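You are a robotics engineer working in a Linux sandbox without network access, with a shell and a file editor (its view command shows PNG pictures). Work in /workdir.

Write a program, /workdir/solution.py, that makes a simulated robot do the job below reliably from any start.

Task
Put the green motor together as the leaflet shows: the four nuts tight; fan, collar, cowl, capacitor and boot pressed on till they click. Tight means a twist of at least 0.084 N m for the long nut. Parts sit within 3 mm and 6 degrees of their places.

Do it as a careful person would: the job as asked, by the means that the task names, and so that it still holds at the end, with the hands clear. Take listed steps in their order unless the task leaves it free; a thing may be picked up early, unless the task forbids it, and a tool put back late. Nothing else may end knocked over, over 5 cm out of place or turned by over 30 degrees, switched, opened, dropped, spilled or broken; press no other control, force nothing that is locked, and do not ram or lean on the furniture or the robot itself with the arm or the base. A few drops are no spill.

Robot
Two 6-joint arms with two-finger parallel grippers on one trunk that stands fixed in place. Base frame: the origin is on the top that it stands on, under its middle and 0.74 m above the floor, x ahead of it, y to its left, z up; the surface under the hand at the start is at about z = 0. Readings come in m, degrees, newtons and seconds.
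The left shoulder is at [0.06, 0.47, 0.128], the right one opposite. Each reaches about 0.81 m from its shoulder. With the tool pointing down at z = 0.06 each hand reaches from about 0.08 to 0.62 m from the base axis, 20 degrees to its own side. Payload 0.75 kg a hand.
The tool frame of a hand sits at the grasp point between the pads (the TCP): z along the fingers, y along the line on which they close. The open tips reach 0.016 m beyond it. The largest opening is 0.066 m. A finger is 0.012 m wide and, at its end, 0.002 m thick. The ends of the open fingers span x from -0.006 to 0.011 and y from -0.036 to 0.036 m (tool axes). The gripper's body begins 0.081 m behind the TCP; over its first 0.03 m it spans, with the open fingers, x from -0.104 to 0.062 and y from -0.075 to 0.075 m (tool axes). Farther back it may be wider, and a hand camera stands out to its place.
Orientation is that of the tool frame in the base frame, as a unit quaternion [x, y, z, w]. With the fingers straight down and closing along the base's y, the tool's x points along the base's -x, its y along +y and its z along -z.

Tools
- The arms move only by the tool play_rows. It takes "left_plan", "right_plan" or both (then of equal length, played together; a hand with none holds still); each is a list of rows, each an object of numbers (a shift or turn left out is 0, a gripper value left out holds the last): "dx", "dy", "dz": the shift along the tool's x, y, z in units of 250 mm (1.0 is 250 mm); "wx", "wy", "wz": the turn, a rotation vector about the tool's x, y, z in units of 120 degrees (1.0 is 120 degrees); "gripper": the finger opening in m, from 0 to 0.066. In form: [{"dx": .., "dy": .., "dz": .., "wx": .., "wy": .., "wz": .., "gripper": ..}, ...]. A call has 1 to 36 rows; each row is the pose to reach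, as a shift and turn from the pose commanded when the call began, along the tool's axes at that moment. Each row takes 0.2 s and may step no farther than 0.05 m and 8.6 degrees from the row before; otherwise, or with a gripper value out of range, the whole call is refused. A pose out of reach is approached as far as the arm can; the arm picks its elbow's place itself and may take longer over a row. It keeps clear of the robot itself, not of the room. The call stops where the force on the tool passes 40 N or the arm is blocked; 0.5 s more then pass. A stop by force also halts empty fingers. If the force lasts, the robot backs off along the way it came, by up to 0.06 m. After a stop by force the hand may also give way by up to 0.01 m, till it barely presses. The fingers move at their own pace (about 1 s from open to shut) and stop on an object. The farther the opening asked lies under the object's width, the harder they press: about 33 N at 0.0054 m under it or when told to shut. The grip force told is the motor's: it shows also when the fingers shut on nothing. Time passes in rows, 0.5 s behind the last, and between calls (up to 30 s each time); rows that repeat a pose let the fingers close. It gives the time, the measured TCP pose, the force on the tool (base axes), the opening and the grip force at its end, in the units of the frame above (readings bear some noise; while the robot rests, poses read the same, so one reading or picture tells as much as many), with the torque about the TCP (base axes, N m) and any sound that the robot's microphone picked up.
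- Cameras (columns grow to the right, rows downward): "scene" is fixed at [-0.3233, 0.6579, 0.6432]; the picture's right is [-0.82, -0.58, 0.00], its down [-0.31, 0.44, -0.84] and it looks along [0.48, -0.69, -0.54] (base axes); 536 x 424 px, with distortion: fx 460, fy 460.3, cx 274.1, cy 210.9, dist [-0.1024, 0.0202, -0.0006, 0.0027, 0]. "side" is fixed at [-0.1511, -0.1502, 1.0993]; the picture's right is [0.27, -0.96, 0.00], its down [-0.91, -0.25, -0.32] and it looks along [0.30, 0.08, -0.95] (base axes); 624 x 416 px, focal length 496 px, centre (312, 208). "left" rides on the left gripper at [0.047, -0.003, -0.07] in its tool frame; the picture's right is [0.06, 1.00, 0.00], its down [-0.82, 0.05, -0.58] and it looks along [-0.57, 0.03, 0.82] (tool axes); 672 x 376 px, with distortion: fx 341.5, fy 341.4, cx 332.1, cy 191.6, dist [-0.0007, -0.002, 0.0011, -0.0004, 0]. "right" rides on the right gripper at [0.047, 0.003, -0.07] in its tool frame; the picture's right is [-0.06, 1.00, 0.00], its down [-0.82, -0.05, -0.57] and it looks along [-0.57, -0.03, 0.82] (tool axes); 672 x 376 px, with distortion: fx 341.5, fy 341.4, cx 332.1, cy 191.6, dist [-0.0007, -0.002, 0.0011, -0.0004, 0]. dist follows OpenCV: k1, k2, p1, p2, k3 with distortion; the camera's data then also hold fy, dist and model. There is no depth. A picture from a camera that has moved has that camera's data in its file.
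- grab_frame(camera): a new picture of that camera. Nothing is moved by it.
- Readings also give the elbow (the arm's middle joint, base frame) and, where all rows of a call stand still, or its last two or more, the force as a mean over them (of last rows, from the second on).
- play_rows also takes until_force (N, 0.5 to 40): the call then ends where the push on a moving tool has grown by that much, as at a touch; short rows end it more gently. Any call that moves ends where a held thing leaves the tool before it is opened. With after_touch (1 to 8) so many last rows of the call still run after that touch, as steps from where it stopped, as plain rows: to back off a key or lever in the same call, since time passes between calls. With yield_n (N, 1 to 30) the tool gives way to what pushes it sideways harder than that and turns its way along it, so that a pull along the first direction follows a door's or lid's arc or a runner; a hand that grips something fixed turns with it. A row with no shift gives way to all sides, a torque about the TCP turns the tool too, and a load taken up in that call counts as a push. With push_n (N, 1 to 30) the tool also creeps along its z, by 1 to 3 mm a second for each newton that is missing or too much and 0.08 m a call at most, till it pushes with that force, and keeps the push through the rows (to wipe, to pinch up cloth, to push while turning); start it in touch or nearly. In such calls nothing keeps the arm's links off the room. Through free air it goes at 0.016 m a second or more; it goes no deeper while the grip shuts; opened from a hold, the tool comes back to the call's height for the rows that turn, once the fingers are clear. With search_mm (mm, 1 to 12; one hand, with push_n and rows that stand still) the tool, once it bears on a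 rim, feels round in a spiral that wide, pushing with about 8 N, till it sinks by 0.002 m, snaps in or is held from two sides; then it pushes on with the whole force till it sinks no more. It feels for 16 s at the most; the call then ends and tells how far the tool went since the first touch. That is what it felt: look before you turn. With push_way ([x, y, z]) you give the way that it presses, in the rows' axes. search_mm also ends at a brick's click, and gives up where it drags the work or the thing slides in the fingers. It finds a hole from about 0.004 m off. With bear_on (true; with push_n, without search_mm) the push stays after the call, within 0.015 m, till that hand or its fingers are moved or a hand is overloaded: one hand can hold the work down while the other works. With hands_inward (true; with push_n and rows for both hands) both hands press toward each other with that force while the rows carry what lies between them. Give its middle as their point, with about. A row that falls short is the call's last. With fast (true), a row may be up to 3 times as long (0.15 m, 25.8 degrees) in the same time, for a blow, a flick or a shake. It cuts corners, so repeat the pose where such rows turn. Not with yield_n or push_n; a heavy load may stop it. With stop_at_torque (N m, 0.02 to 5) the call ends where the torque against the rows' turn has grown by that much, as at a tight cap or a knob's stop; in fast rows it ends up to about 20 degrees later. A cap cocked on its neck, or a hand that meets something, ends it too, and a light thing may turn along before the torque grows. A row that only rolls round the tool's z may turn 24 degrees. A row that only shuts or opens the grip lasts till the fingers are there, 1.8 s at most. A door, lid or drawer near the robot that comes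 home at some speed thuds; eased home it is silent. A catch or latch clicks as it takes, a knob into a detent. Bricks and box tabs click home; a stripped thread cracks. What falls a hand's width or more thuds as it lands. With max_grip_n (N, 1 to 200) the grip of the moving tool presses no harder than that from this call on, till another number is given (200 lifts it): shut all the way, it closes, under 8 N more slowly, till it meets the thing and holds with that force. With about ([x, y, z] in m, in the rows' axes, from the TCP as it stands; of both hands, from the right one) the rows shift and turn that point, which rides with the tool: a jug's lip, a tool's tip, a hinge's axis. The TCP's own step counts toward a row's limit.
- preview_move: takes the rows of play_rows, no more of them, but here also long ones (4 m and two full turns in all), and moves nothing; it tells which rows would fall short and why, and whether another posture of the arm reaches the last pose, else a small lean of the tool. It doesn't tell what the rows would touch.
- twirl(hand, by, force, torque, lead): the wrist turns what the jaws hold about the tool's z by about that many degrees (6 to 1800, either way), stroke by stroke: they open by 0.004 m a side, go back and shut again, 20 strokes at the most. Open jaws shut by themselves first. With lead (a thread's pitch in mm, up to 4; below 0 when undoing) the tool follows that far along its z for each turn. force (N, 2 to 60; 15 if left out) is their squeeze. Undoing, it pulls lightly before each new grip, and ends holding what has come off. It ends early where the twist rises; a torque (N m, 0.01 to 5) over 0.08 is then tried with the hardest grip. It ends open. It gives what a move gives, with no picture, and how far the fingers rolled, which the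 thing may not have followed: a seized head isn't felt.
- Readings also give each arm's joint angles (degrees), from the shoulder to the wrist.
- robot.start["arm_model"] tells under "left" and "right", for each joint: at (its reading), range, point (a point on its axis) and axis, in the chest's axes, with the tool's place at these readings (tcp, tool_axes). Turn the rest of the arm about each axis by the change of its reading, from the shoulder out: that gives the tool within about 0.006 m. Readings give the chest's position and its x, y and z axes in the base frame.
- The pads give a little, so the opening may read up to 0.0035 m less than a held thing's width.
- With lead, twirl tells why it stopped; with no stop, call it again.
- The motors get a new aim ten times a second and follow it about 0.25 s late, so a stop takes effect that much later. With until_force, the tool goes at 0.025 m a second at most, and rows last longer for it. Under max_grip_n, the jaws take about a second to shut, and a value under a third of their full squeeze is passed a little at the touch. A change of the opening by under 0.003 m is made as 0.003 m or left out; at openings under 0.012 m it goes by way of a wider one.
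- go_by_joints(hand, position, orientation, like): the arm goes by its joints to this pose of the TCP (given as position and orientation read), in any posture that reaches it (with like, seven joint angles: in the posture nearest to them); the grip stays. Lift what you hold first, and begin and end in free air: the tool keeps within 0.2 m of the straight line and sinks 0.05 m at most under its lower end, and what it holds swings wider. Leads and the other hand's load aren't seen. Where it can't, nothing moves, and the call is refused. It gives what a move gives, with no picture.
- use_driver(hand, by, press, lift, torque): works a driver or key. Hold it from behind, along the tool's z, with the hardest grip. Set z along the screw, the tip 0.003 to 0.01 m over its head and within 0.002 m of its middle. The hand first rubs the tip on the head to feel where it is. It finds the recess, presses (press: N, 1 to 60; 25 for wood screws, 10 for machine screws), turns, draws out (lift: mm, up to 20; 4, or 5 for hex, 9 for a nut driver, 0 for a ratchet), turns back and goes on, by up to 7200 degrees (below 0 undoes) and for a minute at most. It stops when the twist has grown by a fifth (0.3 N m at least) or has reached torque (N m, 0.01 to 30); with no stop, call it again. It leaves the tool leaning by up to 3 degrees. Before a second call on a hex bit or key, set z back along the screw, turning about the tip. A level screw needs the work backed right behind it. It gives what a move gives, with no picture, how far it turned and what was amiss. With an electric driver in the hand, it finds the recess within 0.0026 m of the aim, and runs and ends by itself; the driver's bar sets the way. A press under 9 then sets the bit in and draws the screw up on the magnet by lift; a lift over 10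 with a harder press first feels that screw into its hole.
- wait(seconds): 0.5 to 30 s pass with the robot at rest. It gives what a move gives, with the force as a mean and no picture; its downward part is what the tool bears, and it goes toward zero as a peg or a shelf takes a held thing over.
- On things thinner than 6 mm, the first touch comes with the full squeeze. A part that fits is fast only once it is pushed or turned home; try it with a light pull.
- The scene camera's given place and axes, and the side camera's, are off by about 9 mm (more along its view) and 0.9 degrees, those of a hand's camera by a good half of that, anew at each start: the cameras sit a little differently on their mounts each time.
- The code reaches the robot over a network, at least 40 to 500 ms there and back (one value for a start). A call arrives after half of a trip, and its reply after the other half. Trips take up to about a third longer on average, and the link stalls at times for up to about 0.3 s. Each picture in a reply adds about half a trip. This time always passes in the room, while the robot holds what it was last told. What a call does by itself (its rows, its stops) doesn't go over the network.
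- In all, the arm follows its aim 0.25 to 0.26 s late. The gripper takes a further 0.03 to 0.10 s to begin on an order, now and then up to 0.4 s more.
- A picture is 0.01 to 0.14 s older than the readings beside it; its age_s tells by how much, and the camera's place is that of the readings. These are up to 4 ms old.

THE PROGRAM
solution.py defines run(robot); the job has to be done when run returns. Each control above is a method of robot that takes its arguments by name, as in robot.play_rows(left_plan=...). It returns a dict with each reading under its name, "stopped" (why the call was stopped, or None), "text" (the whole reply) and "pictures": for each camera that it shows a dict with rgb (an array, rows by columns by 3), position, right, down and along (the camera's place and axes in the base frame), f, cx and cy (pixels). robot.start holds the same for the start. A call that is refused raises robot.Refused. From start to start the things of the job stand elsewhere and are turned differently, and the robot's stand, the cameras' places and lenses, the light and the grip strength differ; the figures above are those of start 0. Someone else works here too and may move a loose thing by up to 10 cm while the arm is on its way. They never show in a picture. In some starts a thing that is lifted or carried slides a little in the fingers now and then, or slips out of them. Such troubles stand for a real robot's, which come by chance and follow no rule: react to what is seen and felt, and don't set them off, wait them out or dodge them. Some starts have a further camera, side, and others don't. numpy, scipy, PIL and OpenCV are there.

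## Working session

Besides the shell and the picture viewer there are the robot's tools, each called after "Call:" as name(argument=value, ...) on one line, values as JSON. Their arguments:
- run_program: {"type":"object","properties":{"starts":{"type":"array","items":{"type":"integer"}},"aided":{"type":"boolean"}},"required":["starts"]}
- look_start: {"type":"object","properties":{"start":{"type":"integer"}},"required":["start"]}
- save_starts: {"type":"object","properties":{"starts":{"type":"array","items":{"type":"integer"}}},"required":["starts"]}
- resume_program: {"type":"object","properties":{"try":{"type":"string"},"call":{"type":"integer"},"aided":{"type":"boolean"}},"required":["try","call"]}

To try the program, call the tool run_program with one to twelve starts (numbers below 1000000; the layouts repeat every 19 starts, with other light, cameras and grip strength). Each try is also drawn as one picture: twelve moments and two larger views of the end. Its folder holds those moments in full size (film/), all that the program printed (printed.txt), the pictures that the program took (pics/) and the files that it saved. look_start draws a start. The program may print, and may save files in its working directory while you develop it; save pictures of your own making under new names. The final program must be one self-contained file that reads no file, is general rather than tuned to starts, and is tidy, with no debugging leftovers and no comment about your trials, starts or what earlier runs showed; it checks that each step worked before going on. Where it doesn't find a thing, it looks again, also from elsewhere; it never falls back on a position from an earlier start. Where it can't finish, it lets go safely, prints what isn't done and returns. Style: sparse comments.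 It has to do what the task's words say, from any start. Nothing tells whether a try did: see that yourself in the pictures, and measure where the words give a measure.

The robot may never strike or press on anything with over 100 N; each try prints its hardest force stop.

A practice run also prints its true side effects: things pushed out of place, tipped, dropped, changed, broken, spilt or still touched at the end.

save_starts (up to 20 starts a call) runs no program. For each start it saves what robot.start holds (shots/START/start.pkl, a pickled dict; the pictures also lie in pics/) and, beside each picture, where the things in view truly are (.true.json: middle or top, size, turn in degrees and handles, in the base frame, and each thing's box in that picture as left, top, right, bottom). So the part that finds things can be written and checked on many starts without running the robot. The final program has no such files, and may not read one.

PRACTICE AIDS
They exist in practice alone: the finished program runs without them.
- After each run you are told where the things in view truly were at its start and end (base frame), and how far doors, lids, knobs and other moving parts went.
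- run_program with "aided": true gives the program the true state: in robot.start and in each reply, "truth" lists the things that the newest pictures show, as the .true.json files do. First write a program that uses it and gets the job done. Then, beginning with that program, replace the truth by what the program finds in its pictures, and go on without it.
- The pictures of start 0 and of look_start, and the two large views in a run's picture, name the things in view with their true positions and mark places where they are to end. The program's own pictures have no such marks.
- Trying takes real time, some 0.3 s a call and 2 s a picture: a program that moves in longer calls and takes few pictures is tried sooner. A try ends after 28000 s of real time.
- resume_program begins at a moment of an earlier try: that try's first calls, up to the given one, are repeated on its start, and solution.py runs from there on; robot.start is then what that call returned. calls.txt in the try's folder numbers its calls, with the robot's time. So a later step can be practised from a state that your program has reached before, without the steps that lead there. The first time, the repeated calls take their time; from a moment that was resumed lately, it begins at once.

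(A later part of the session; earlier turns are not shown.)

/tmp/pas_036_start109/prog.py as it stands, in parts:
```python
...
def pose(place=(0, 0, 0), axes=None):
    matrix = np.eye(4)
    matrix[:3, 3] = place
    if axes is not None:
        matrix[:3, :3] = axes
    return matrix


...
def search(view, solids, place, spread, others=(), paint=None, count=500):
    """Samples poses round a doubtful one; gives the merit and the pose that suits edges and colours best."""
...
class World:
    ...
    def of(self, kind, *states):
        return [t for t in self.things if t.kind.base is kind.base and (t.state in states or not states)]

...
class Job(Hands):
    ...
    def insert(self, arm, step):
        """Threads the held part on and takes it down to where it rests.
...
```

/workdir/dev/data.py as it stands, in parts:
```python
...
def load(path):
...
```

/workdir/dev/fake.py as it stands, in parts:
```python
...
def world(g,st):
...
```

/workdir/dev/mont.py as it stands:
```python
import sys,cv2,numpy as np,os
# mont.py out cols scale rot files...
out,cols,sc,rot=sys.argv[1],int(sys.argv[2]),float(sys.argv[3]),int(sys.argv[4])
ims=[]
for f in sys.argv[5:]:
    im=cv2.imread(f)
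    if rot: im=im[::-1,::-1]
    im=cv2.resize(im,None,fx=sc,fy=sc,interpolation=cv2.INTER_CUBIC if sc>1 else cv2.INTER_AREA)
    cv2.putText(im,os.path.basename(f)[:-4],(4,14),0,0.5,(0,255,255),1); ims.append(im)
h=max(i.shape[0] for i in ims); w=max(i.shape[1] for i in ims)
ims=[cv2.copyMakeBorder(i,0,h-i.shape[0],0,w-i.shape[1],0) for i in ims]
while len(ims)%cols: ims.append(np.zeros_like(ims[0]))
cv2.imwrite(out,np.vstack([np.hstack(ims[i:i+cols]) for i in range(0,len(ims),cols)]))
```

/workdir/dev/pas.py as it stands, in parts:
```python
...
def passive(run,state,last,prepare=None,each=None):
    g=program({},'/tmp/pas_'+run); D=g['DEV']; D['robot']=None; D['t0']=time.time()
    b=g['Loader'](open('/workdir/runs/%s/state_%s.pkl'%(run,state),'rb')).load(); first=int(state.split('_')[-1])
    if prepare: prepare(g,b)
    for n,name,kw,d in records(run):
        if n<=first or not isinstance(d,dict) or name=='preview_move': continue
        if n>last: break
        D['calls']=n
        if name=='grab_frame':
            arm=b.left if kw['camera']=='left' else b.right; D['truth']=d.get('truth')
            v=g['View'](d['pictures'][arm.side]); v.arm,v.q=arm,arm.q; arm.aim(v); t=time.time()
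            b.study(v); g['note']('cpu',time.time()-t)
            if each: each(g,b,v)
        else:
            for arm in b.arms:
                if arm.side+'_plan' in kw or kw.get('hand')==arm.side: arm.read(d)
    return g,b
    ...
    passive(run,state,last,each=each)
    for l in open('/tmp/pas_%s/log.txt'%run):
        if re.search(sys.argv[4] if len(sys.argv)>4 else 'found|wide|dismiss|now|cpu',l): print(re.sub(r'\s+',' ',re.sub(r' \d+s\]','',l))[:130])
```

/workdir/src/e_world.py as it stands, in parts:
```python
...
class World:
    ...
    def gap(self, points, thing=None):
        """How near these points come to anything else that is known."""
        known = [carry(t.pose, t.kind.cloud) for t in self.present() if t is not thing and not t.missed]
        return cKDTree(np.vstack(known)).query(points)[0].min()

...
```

```bash
cd /workdir; export OMP_NUM_THREADS=1 OPENBLAS_NUM_THREADS=1; sed -i 's/return cKDTree(np.vstack(known)).query(points)\[0\].min()/return np.min(cKDTree(np.vstack(known)).query(points)[0])/' src/e_world.py; sed -i "s#g=program({},'/tmp/pas_'+run)#g=program({},'/tmp/pas_'+run+state)#; s#open('/tmp/pas_%s/log.txt'%run)#open('/tmp/pas_%s/log.txt'%(run+state))#" dev/pas.py
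(timeout 500 python dev/pas.py 036_start109 rotor_52 63 2>&1 | tail -30 > /tmp/a1.txt; timeout 500 python dev/pas.py 036_start107 boot_451 486 2>&1 | tail -40 > /tmp/a3.txt) & (timeout 560 python dev/pas.py 036_start109 slinger_148 196 2>&1 | tail -50 > /tmp/a2.txt) ; wait; cat /tmp/a1.txt; echo; cat /tmp/a2.txt; echo; cat /tmp/a3.txt
```

```text
[54 wide rotor 0.16 0.31 0.55 False [19.25 -1.06 0.2 1.41 1.43 0.04] 
[54 found rotor Kind [174.12 74.19 -0.04] 72.91 1.13 0.66 1.0 
[54 cpu 8.27 
[54 now rotor Kind glimpse [174.46 75.8 82.65] 0.92 0.98 
[56 cpu 0.95 
[56 now rotor Kind glimpse [174.26 75.67 82.96] 0.49 1.09 
[58 cpu 0.55 
[58 now rotor Kind glimpse [174.3 75.71 83.22] 0.37 1.01 
[61 cpu 0.47 
[61 now rotor Kind glimpse [174.38 75.74 83.23] 0.36 
[63 cpu 0.39 
[63 now rotor Kind SURE [174.3 75.74 83.51] 0.41 0.92 

[153 cpu 20.75 
[155 cpu 10.62 
[157 found slinger Lying [155.68 61.61 0. ] -51.05 0.0 0.65 1.0 
[157 cpu 28.31 
[157 now slinger Lying glimpse [156.29 60.89 15. ] 0.03 0.9 
[159 wide slinger 0.05 0.16 0.41 False [-8.81 -2.06 2.06 0. -0.05 -5.93] 
[159 dismissed slinger [156.3 60.89 15. ] 
[159 dismissed nut [120.8 91.46 7.04] 
[159 cpu 28.58 
[161 found slinger Lying [156.42 102.68 0. ] -88.74 0.0 0.77 0.92 
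[161 cpu 22.76 
[161 now slinger Lying glimpse [156.47 101.67 15. ] 0.0 1.0 
[163 wide slinger 0.2 0.22 0.46 False [ 1.63 -13.29 1.31 0.23 0.62 3.85] 
[163 dismissed slinger [156.45 101.68 15. ] 
[163 cpu 31.26 
[165 found slinger Lying [163.8 -7.48 106.95] 138.19 0.49 0.72 0.72 
[165 found nut Kind [120.98 91.68 0. ] 42.62 0.0 0.78 1.0 
[165 cpu 21.46 
[165 now slinger Lying glimpse [163.6 -6.33 122.72] 0.57 0.9 
[168 cpu 0.71 
[168 now slinger Lying glimpse [163.64 -6.39 122.73] 0.57 
[170 cpu 0.37 
[170 now slinger Lying glimpse [163.77 -6.5 122.72] 0.59 
[172 cpu 0.51 
[172 now slinger Lying glimpse [163.8 -6.57 122.74] 0.59 
[175 cpu 0.05 
[175 now slinger Lying glimpse [163.8 -6.57 122.74] 0.59 
[177 cpu 0.47 
[177 now slinger Lying glimpse [163.88 -6.6 122.73] 0.59 
[180 cpu 0.26 
[180 now slinger Lying glimpse [163.92 -6.64 122.72] 0.58 
[182 wide slinger 0.35 0.43 0.58 False [-13.04 12.29 -2.14 -0.23 3.26 8.66] 
[182 dismissed slinger [163.88 -6.61 122.72] 
[182 found slinger Lying [335.34 -8.26 10.15] -164.82 13.77 0.84 1.0 
[182 cpu 34.21 
[182 now slinger Lying glimpse [329.67 -8.45 29.04] 13.65 1.09 
[185 cpu 0.69 
[185 now slinger Lying glimpse [329.66 -8.5 29.06] 13.65 
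[187 cpu 0.5 
[187 now slinger Lying glimpse [329.71 -8.46 29.05] 13.64 
[189 cpu 0.73 
[189 now slinger Lying glimpse [329.83 -8.43 29.07] 13.64 
[192 wide slinger 0.25 0.28 0.53 False [-4.29 1.8 2.23 -0.14 -1.32 8.74] 
[192 dismissed slinger [329.83 -8.43 29.07] 
[192 cpu 20.9 
[194 found slinger Lying [334.54 -2.98 7.76] -164.83 14.71 0.91 1.0 
[194 cpu 21.87 
[194 now slinger Lying glimpse [328.82 -2.94 25.19] 14.62 1.16 
[196 cpu 0.25 
[196 now slinger Lying glimpse [328.81 -2.95 25.19] 14.63 

[453 cpu 13.73 
[455 found boot Kind [ 71.6 -79.85 6.33] -0.61 34.4 0.91 0.9 
[455 cpu 9.98 
[455 now boot Kind glimpse [ 74.26 -83.5 12.93] 35.38 1.14 
[457 wide boot 0.43 0.97 1.22 True [ 4.42 -3.76 1.44 -10.65 -35.26 5.4 ] 
[457 cpu 1.35 
[457 now boot Kind SURE [ 73.72 -86.71 10.79] 21.01 1.22 
[460 cpu 0.3 
[460 now boot Kind SURE [ 73.75 -86.74 10.82] 21.01 
[462 cpu 0.48 
[462 now boot Kind SURE [ 74.01 -83.66 13.7 ] 21.0 1.13 
[464 cpu 0.44 
[464 now boot Kind SURE [ 74.01 -83.68 13.71] 21.0 
[466 cpu 0.47 
[466 now boot Kind SURE [ 74.09 -83.81 13.55] 21.54 1.17 
[468 cpu 0.38 
[468 now boot Kind SURE [ 74.1 -83.84 13.56] 21.55 
[471 cpu 1.02 
[471 now boot Kind SURE [ 74.11 -83.73 13.5 ] 21.36 1.13 
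[473 cpu 0.29 
[473 now boot Kind SURE [ 74.05 -83.87 13.07] 21.51 1.19 
[475 cpu 0.05 
[475 now boot Kind SURE [ 74.05 -83.87 13.07] 21.51 
[477 cpu 0.35 
[477 now boot Kind SURE [ 73.89 -83.9 13.06] 21.51 
[479 cpu 0.12 
[479 now boot Kind SURE [ 73.91 -83.89 13.06] 21.51 
[482 cpu 0.28 
[482 now boot Kind SURE [ 73.87 -83.9 13.09] 21.3 1.18 
[484 cpu 0.09 
[484 now boot Kind SURE [ 73.85 -83.86 13.09] 21.3 
[486 cpu 0.03 
[486 now boot Kind SURE [ 73.85 -83.86 13.09] 21.3 
```

```bash
cd /workdir; export OMP_NUM_THREADS=1 OPENBLAS_NUM_THREADS=1; cat > dev/pas2.py <<'E'
import sys,re,numpy as np
sys.path.insert(0,'/workdir/dev')
import pas
from pas import Refused
run,state,last,frm=sys.argv[1],sys.argv[2],int(sys.argv[3]),int(sys.argv[4])
def prepare(g,b):
    old=b.find_more
    def fm(view):
        if g['DEV']['calls']<frm: return
        for t in b.world.things:
            if t.kind.base is g['ROTOR']:
                if t.state in('placed','fixed'): t.state,t.missed,t.fallen,t.last='lost',True,True,np.array([173,75,80.])
            elif t.missed: t.missed=False; t.state='covered'
        old(view)
    b.find_more=fm
def each(g,b,v):
    for t in b.world.of(g['ROTOR']):
        g['note']('now',t.kind.name,t.state,type(t.kind).__name__,'MISSED' if t.missed else 'glimpse' if t.glimpse is not None else 'SURE',t.middle,g['heading'](t.pose[:,0]),g['lean_of'](t.pose),v.fits[t].merit if t in v.fits else '')
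    for t in g['DEV']['truth'] or []:
        if 'rotor' in t['name']: g['note']('now truth',t['centre'],t['yaw'],t['tilt'])
pas.passive(run,state,last,prepare,each)
for l in open('/tmp/pas_%s/log.txt'%(run+state)):
    if re.search('found|wide|dismiss|now|cpu',l) and int(l[1:].split()[0])>=frm: print(re.sub(r'\s+',' ',re.sub(r' \d+s\]','',l))[:130])
E
(timeout 500 python dev/pas2.py 036_start109 slinger_148 215 180 2>&1 | tail -60 > /tmp/a1.txt) & (timeout 560 python dev/pas.py 036_start105 dustseal_371 445 2>&1 | tail -70 > /tmp/a2.txt) ; wait; cat /tmp/a1.txt; echo; cat /tmp/a2.txt
```

```text
[180 cpu 4.57 
[180 now rotor lost Kind MISSED [140.86 -19.8 96.68] -0.22 0.2 
[180 now truth [0.173, 0.075, 0.083] -92.0 0 
[182 cpu 5.14 
[182 now rotor lost Kind MISSED [140.73 -19.74 96.69] -0.23 0.2 
[182 now truth [0.318, 0.034, 0.022] 15.0 90 
[185 cpu 5.4 
[185 now rotor lost Kind MISSED [140.71 -19.79 96.68] -0.24 0.2 
[185 now truth [0.318, 0.034, 0.022] 15.0 90 
[187 cpu 5.74 
[187 now rotor lost Kind MISSED [140.74 -19.77 96.67] -0.24 0.2 
[187 now truth [0.318, 0.034, 0.022] 15.0 90 
[189 cpu 5.31 
[189 now rotor lost Kind MISSED [140.9 -19.85 96.67] -0.21 0.2 
[189 now truth [0.318, 0.034, 0.022] 15.0 90 
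[192 cpu 5.88 
[192 now rotor lost Kind MISSED [140.9 -19.85 96.67] -0.21 0.2 
[192 now truth [0.318, 0.034, 0.022] 15.0 90 
[194 cpu 5.63 
[194 now rotor lost Kind MISSED [140.92 -19.87 96.67] -0.2 0.2 
[194 now truth [0.318, 0.034, 0.022] 15.0 90 
[196 cpu 5.11 
[196 now rotor lost Kind MISSED [140.91 -19.86 96.67] -0.2 0.21 
[196 now truth [0.318, 0.034, 0.022] 15.0 90 
[201 cpu 4.69 
[201 now rotor lost Kind MISSED [140.97 -19.85 96.67] -0.2 0.21 
[201 now truth [0.318, 0.034, 0.022] 15.0 90 
[203 cpu 5.26 
[203 now rotor lost Kind MISSED [141. -19.84 96.67] -0.21 0.21 
[203 now truth [0.318, 0.034, 0.022] 15.0 90 
[205 cpu 5.54 
[205 now rotor lost Kind MISSED [141. -19.83 96.67] -0.21 0.21 
[205 now truth [0.318, 0.034, 0.022] 15.0 90 
[208 wide capacitor 0.3 0.31 0.51 False [ 4.67 7.14 6.18 1.11 -1.38 -0.48] 
[208 cpu 4.92 
[208 now rotor lost Kind MISSED [140.98 -19.84 96.67] -0.21 0.2 
[208 now truth [0.318, 0.034, 0.022] 15.0 90 
[215 cpu 4.86 
[215 now rotor lost Kind MISSED [140.97 -19.86 96.66] -0.22 0.21 
[215 now truth [0.318, 0.034, 0.022] 15.0 90 

[373 found dust seal Kind [155.11 -71.74 116.75] 0.72 3.53 0.76 0.94 
[373 cpu 25.79 
[373 now dust seal Kind glimpse [155.06 -71.6 120.73] 4.09 1.0 
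[376 cpu 2.79 
[376 now dust seal Kind glimpse [155.37 -71.56 120.62] 4.09 
[378 cpu 2.72 
[378 now dust seal Kind SURE [155.01 -72.14 119.84] 1.89 0.97 
[380 cpu 2.61 
[380 now dust seal Kind SURE [155. -72.01 119.82] 1.87 
[383 cpu 1.95 
[383 now dust seal Kind SURE [155.01 -71.91 119.82] 1.87 
[386 found nut Kind [ -7.87 252.83 0. ] 46.48 0.0 0.8 1.0 
[386 cpu 2.81 
[386 now dust seal Kind SURE [154.98 -71.88 119.82] 1.87 
[388 cpu 0.47 
[388 now dust seal Kind SURE [155.21 -71.88 119.82] 1.87 
[390 cpu 0.12 
[390 now dust seal Kind SURE [155.2 -71.88 119.83] 1.87 
[392 cpu 0.31 
[392 now dust seal Kind SURE [155.2 -71.89 119.79] 1.88 
[394 cpu 0.33 
[394 now dust seal Kind SURE [155.4 -71.9 119.8] 1.88 
[396 cpu 0.35 
[396 now dust seal Kind SURE [155.46 -71.71 119.79] 1.89 
[398 cpu 0.34 
[398 now dust seal Kind SURE [155.36 -71.77 119.78] 1.89 
[400 cpu 0.09 
[400 now dust seal Kind SURE [155.36 -71.77 119.78] 1.89 
[402 cpu 0.32 
[402 now dust seal Kind SURE [155.38 -71.75 119.78] 1.89 
[404 cpu 0.5 
[404 now dust seal Kind SURE [155.4 -71.72 119.78] 1.89 
[406 cpu 0.03 
[406 now dust seal Kind SURE [155.4 -71.72 119.78] 1.89 
[408 cpu 0.14 
[408 now dust seal Kind SURE [155.34 -71.74 119.76] 1.9 
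[411 cpu 0.26 
[411 now dust seal Kind SURE [155.37 -71.67 119.74] 1.92 
[413 cpu 0.47 
[413 now dust seal Kind SURE [155.32 -71.66 119.68] 1.64 1.02 
[416 cpu 0.37 
[416 now dust seal Kind SURE [155.49 -71.63 119.69] 1.64 
[418 cpu 0.22 
[418 now dust seal Kind SURE [155.46 -71.62 119.69] 1.64 
[420 cpu 0.16 
[420 now dust seal Kind SURE [155.47 -71.62 119.69] 1.64 
[422 cpu 0.45 
[422 now dust seal Kind SURE [155.48 -71.7 119.65] 1.42 0.9 
[424 cpu 0.18 
[424 now dust seal Kind SURE [155.47 -71.6 119.65] 1.42 
[426 cpu 0.48 
[426 now dust seal Kind SURE [155.58 -71.6 119.67] 1.43 
[428 cpu 0.2 
[428 now dust seal Kind SURE [155.56 -71.61 119.67] 1.42 
[430 cpu 0.38 
[430 now dust seal Kind SURE [155.55 -71.58 119.68] 1.43 
[432 cpu 0.42 
[432 now dust seal Kind SURE [155.54 -71.56 119.68] 1.43 
[434 cpu 0.34 
[434 now dust seal Kind SURE [155.56 -71.59 119.69] 1.43 
[436 cpu 0.25 
[436 now dust seal Kind SURE [155.57 -71.59 119.68] 1.44 
[439 cpu 0.43 
[439 now dust seal Kind SURE [155.62 -71.68 119.49] 1.54 0.84 
[441 cpu 0.11 
[441 now dust seal Kind SURE [155.62 -71.68 119.49] 1.54 
[443 cpu 0.15 
[443 now dust seal Kind SURE [155.62 -71.63 119.5 ] 1.55 
[445 cpu 0.22 
[445 now dust seal Kind SURE [155.63 -71.62 119.5 ] 1.54 
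```

```bash
cd /workdir; python dev/mont.py v/a.png 2 0.6 0 runs/036_start109/o/{182,192,194,196}.jpg; grep -m3 "thing housing\|thing leaflet" runs/036_start109/log.txt runs/036_start105/log.txt; grep -n "def on_bench" -A6 src/*.py
```

```text
runs/036_start109/log.txt:[36 116s]   thing housing fixed  [140.18 -20.42   0.11] yaw -0.3 lean 0.1 [1.39 1.08 0.09]
runs/036_start109/log.txt:[36 116s]   thing leaflet fixed  [324.  83.   0.] yaw 9.0 lean 0.0 [8.  8.  0.1]
runs/036_start105/log.txt:[40 138s]   thing housing fixed  [184.55 -71.95   0.02] yaw -0.0 lean 0.1 [1.37 1.06 0.09]
runs/036_start105/log.txt:[40 138s]   thing leaflet fixed  [ 398. -151.    0.] yaw -2.0 lean 0.0 [8.  8.  0.1]
src/d_view.py:16:def on_bench(points):
src/d_view.py-17-    return (np.abs(points[..., 0] - 155) < 295) & (np.abs(points[..., 1]) < 535)
src/d_view.py-18-
src/d_view.py-19-
src/d_view.py-20-class View:
src/d_view.py-21-    """One picture with its lens. Points are given in the camera's own frame."""
src/d_view.py-22-
```

View /workdir/v/a.png

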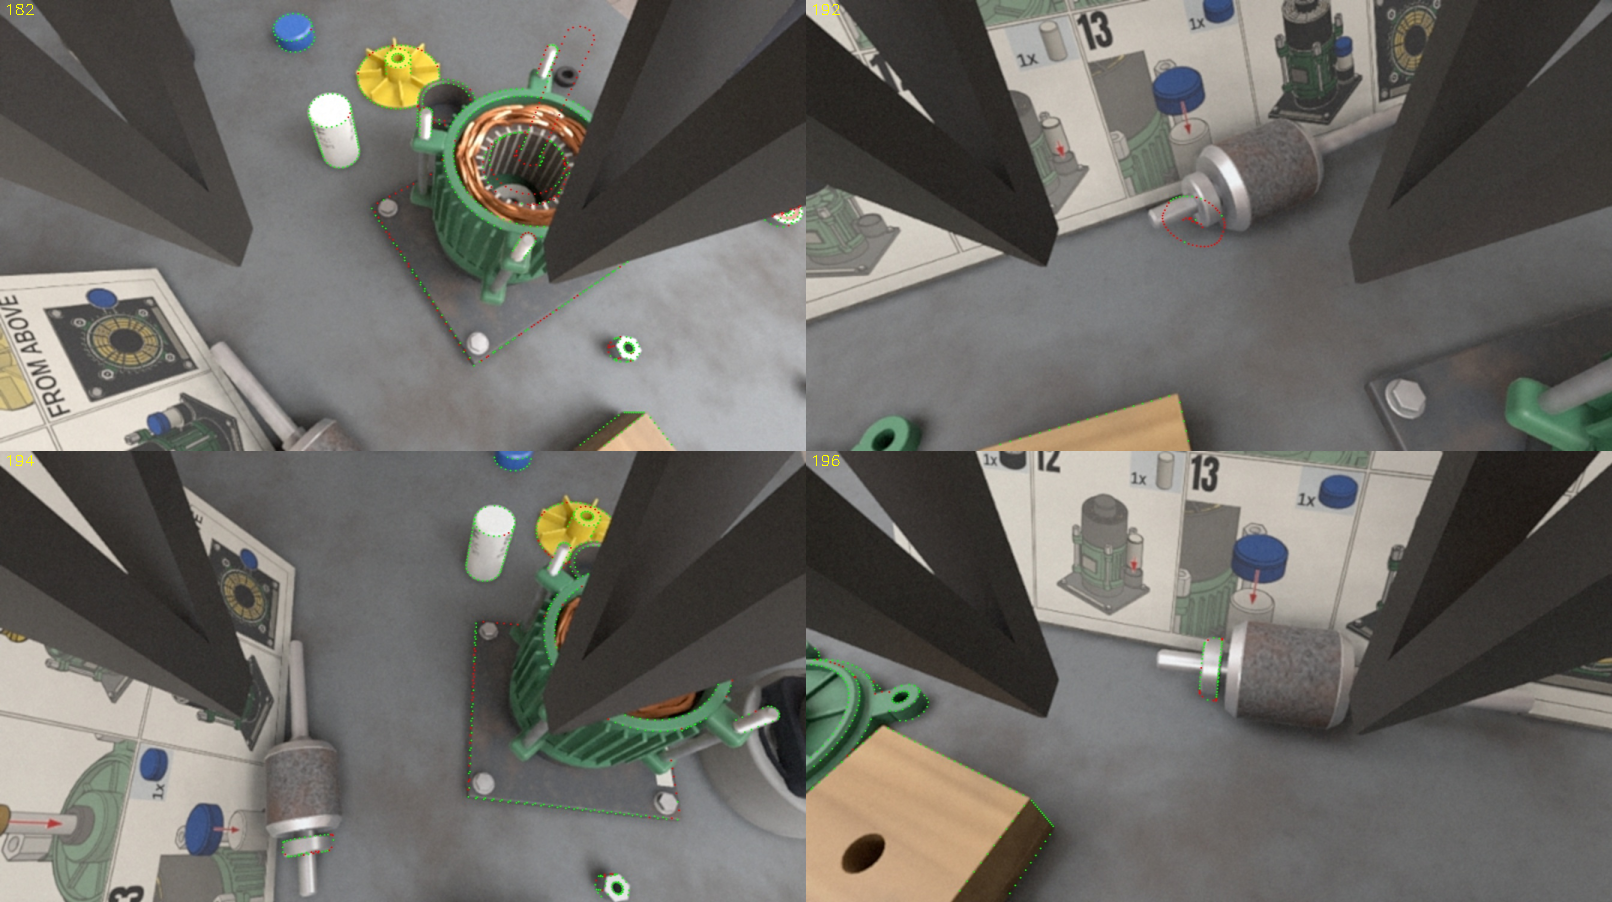

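```bash
cd /workdir; cat dev/x9.py; cat dev/ed.py; cat dev/p8.py | head -30; for s in 104 105 106 107 108 109; do python - <<E
import pickle
d=pickle.load(open('runs/036_start$s/rec000.pkl','rb')); print($s,d['left_position'],d['right_position'])
E
done; tail -qn1 runs/036_start10*/log.txt
```

```text
SEARCHES = 1
def _cock(b, arm, step, rng, by, depth):
    kind, yaw = step.kind, b.line_up(arm, step)
    off = around(by, rng.uniform(0, 360)); gate = step.gates[0]
    tool = lambda level: shifted(b.station_of(step, level), off) @ pose(axes=rz(yaw)) @ inverse(arm.grip)
    arm.glide(tool(b.above(step))); b.left.clicks = b.right.clicks = 0
    arm.glide(tool(gate + 9), 6.0); b.look(arm, discover=False)
    arm.glide(tool(gate + 4.5), 2.5)
    contact = arm.grip[:3, 3]
    for _ in range(2):
        arm.settle(tool(gate - 2), contact, (0.5, 1.6, 1.2, 5), 6.0); b.look(arm, discover=False)
    arm.plunge(contact, b.level(arm.tool @ arm.grip) - gate + depth)
    step.thing, step.presses = arm.held, 0
    b.release(arm, step); b.rise(arm); note('COCKED', kind.name, off)
def _patch(seed):
    rng = np.random.default_rng(seed); insert, fetch, first = Job.insert, Job.fetch, set()
    def _insert(b, arm, step):
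        kind = step.kind
        if kind in first: return insert(b, arm, step)
        first.add(kind)
        if kind is SEAL:
            _cock(b, arm, step, rng, 1.6, 2.0)
            if seed % 3 == 0: step.presses = PRESSES
        elif kind is BOOT: _cock(b, arm, step, rng, 3.2, 7.0)
        else:
            insert(b, arm, step)
            if kind is (FAN, COWL, CAPACITOR)[seed % 3]: step.presses = PRESSES
    def _fetch(b, step):
        if step.kind is COLLAR and 'flip' not in first:
            first.add('flip'); t = b.world.of(COLLAR)[0]
            if t.glimpse is not None: b.confirm(t)
            t.kind = FLIPPED_COLLAR
        return fetch(b, step)
    Job.insert, Job.fetch = _insert, _fetch
def experiment(b):
    seed = int(1e4 * abs(b.robot.start['left_position'][0]) + 1e4 * abs(b.robot.start['right_position'][2])) if 'seed' not in OPTS else int(OPTS['seed'])
    note('seed', seed % 3); _patch(seed)
    while True:
        try: b.work(); break
        except b.troubles as t:
            step = next(s for s in b.steps if not s.done); note('TROUBLE GAVE UP', step.kind.name, t); step.done = True
            with suppress(*b.troubles): b.recover(step)
            for s in b.steps:
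                if step.guide == 'shaft' and s.guide == 'shaft' or s.kind is COWL: s.done = True
    b.finish()
def sub(f,a,b,n=1):
    f='/workdir/src/'+f.replace('.py','')+'.py' if '/' not in f else f
    s=open(f).read(); assert a in s,(f,a); assert n==0 or s.count(a)==1,('many',f,a); open(f,'w').write(s.replace(a,b))
def between(f,a,b,new):
    f='/workdir/src/'+f.replace('.py','')+'.py' if '/' not in f else f
    s=open(f).read(); i=s.index(a); j=len(s) if b is None else s.index(b,i+1); open(f,'w').write(s[:i]+new+s[j:])
Job=g['Job']; fast=Job.fast; cnt={}
take=Job.take_off
def take_off(b,step):
    cnt[step.kind]=1; take(b,step)
Job.take_off=take_off
Job.fast=lambda b,step: fast(b,step) and (step.kind in cnt or step.rest==step.home)
104 [0.3175, 0.4065, 0.2893] [0.3004, -0.4701, 0.3241]
105 [0.2927, 0.1989, 0.2665] [0.2834, -0.0523, 0.2649]
106 [0.3742, 0.4581, 0.2897] [0.3005, -0.4711, 0.3239]
107 [0.327, 0.3463, 0.2922] [0.3, -0.4699, 0.3243]
108 [0.3125, 0.4001, 0.3352] [0.3004, -0.4702, 0.3241]
109 [0.3075, 0.2851, 0.3323] [0.3003, -0.4693, 0.3246]
[374 1068s] END cpu 500 real 2764
[630 1492s] END cpu 624 real 3902
[573 1080s] END cpu 443 real 2880
[488 1192s] END cpu 568 real 3120
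[403 958s] END cpu 370 real 2530
[333 1452s] END cpu 982 real 3911
```

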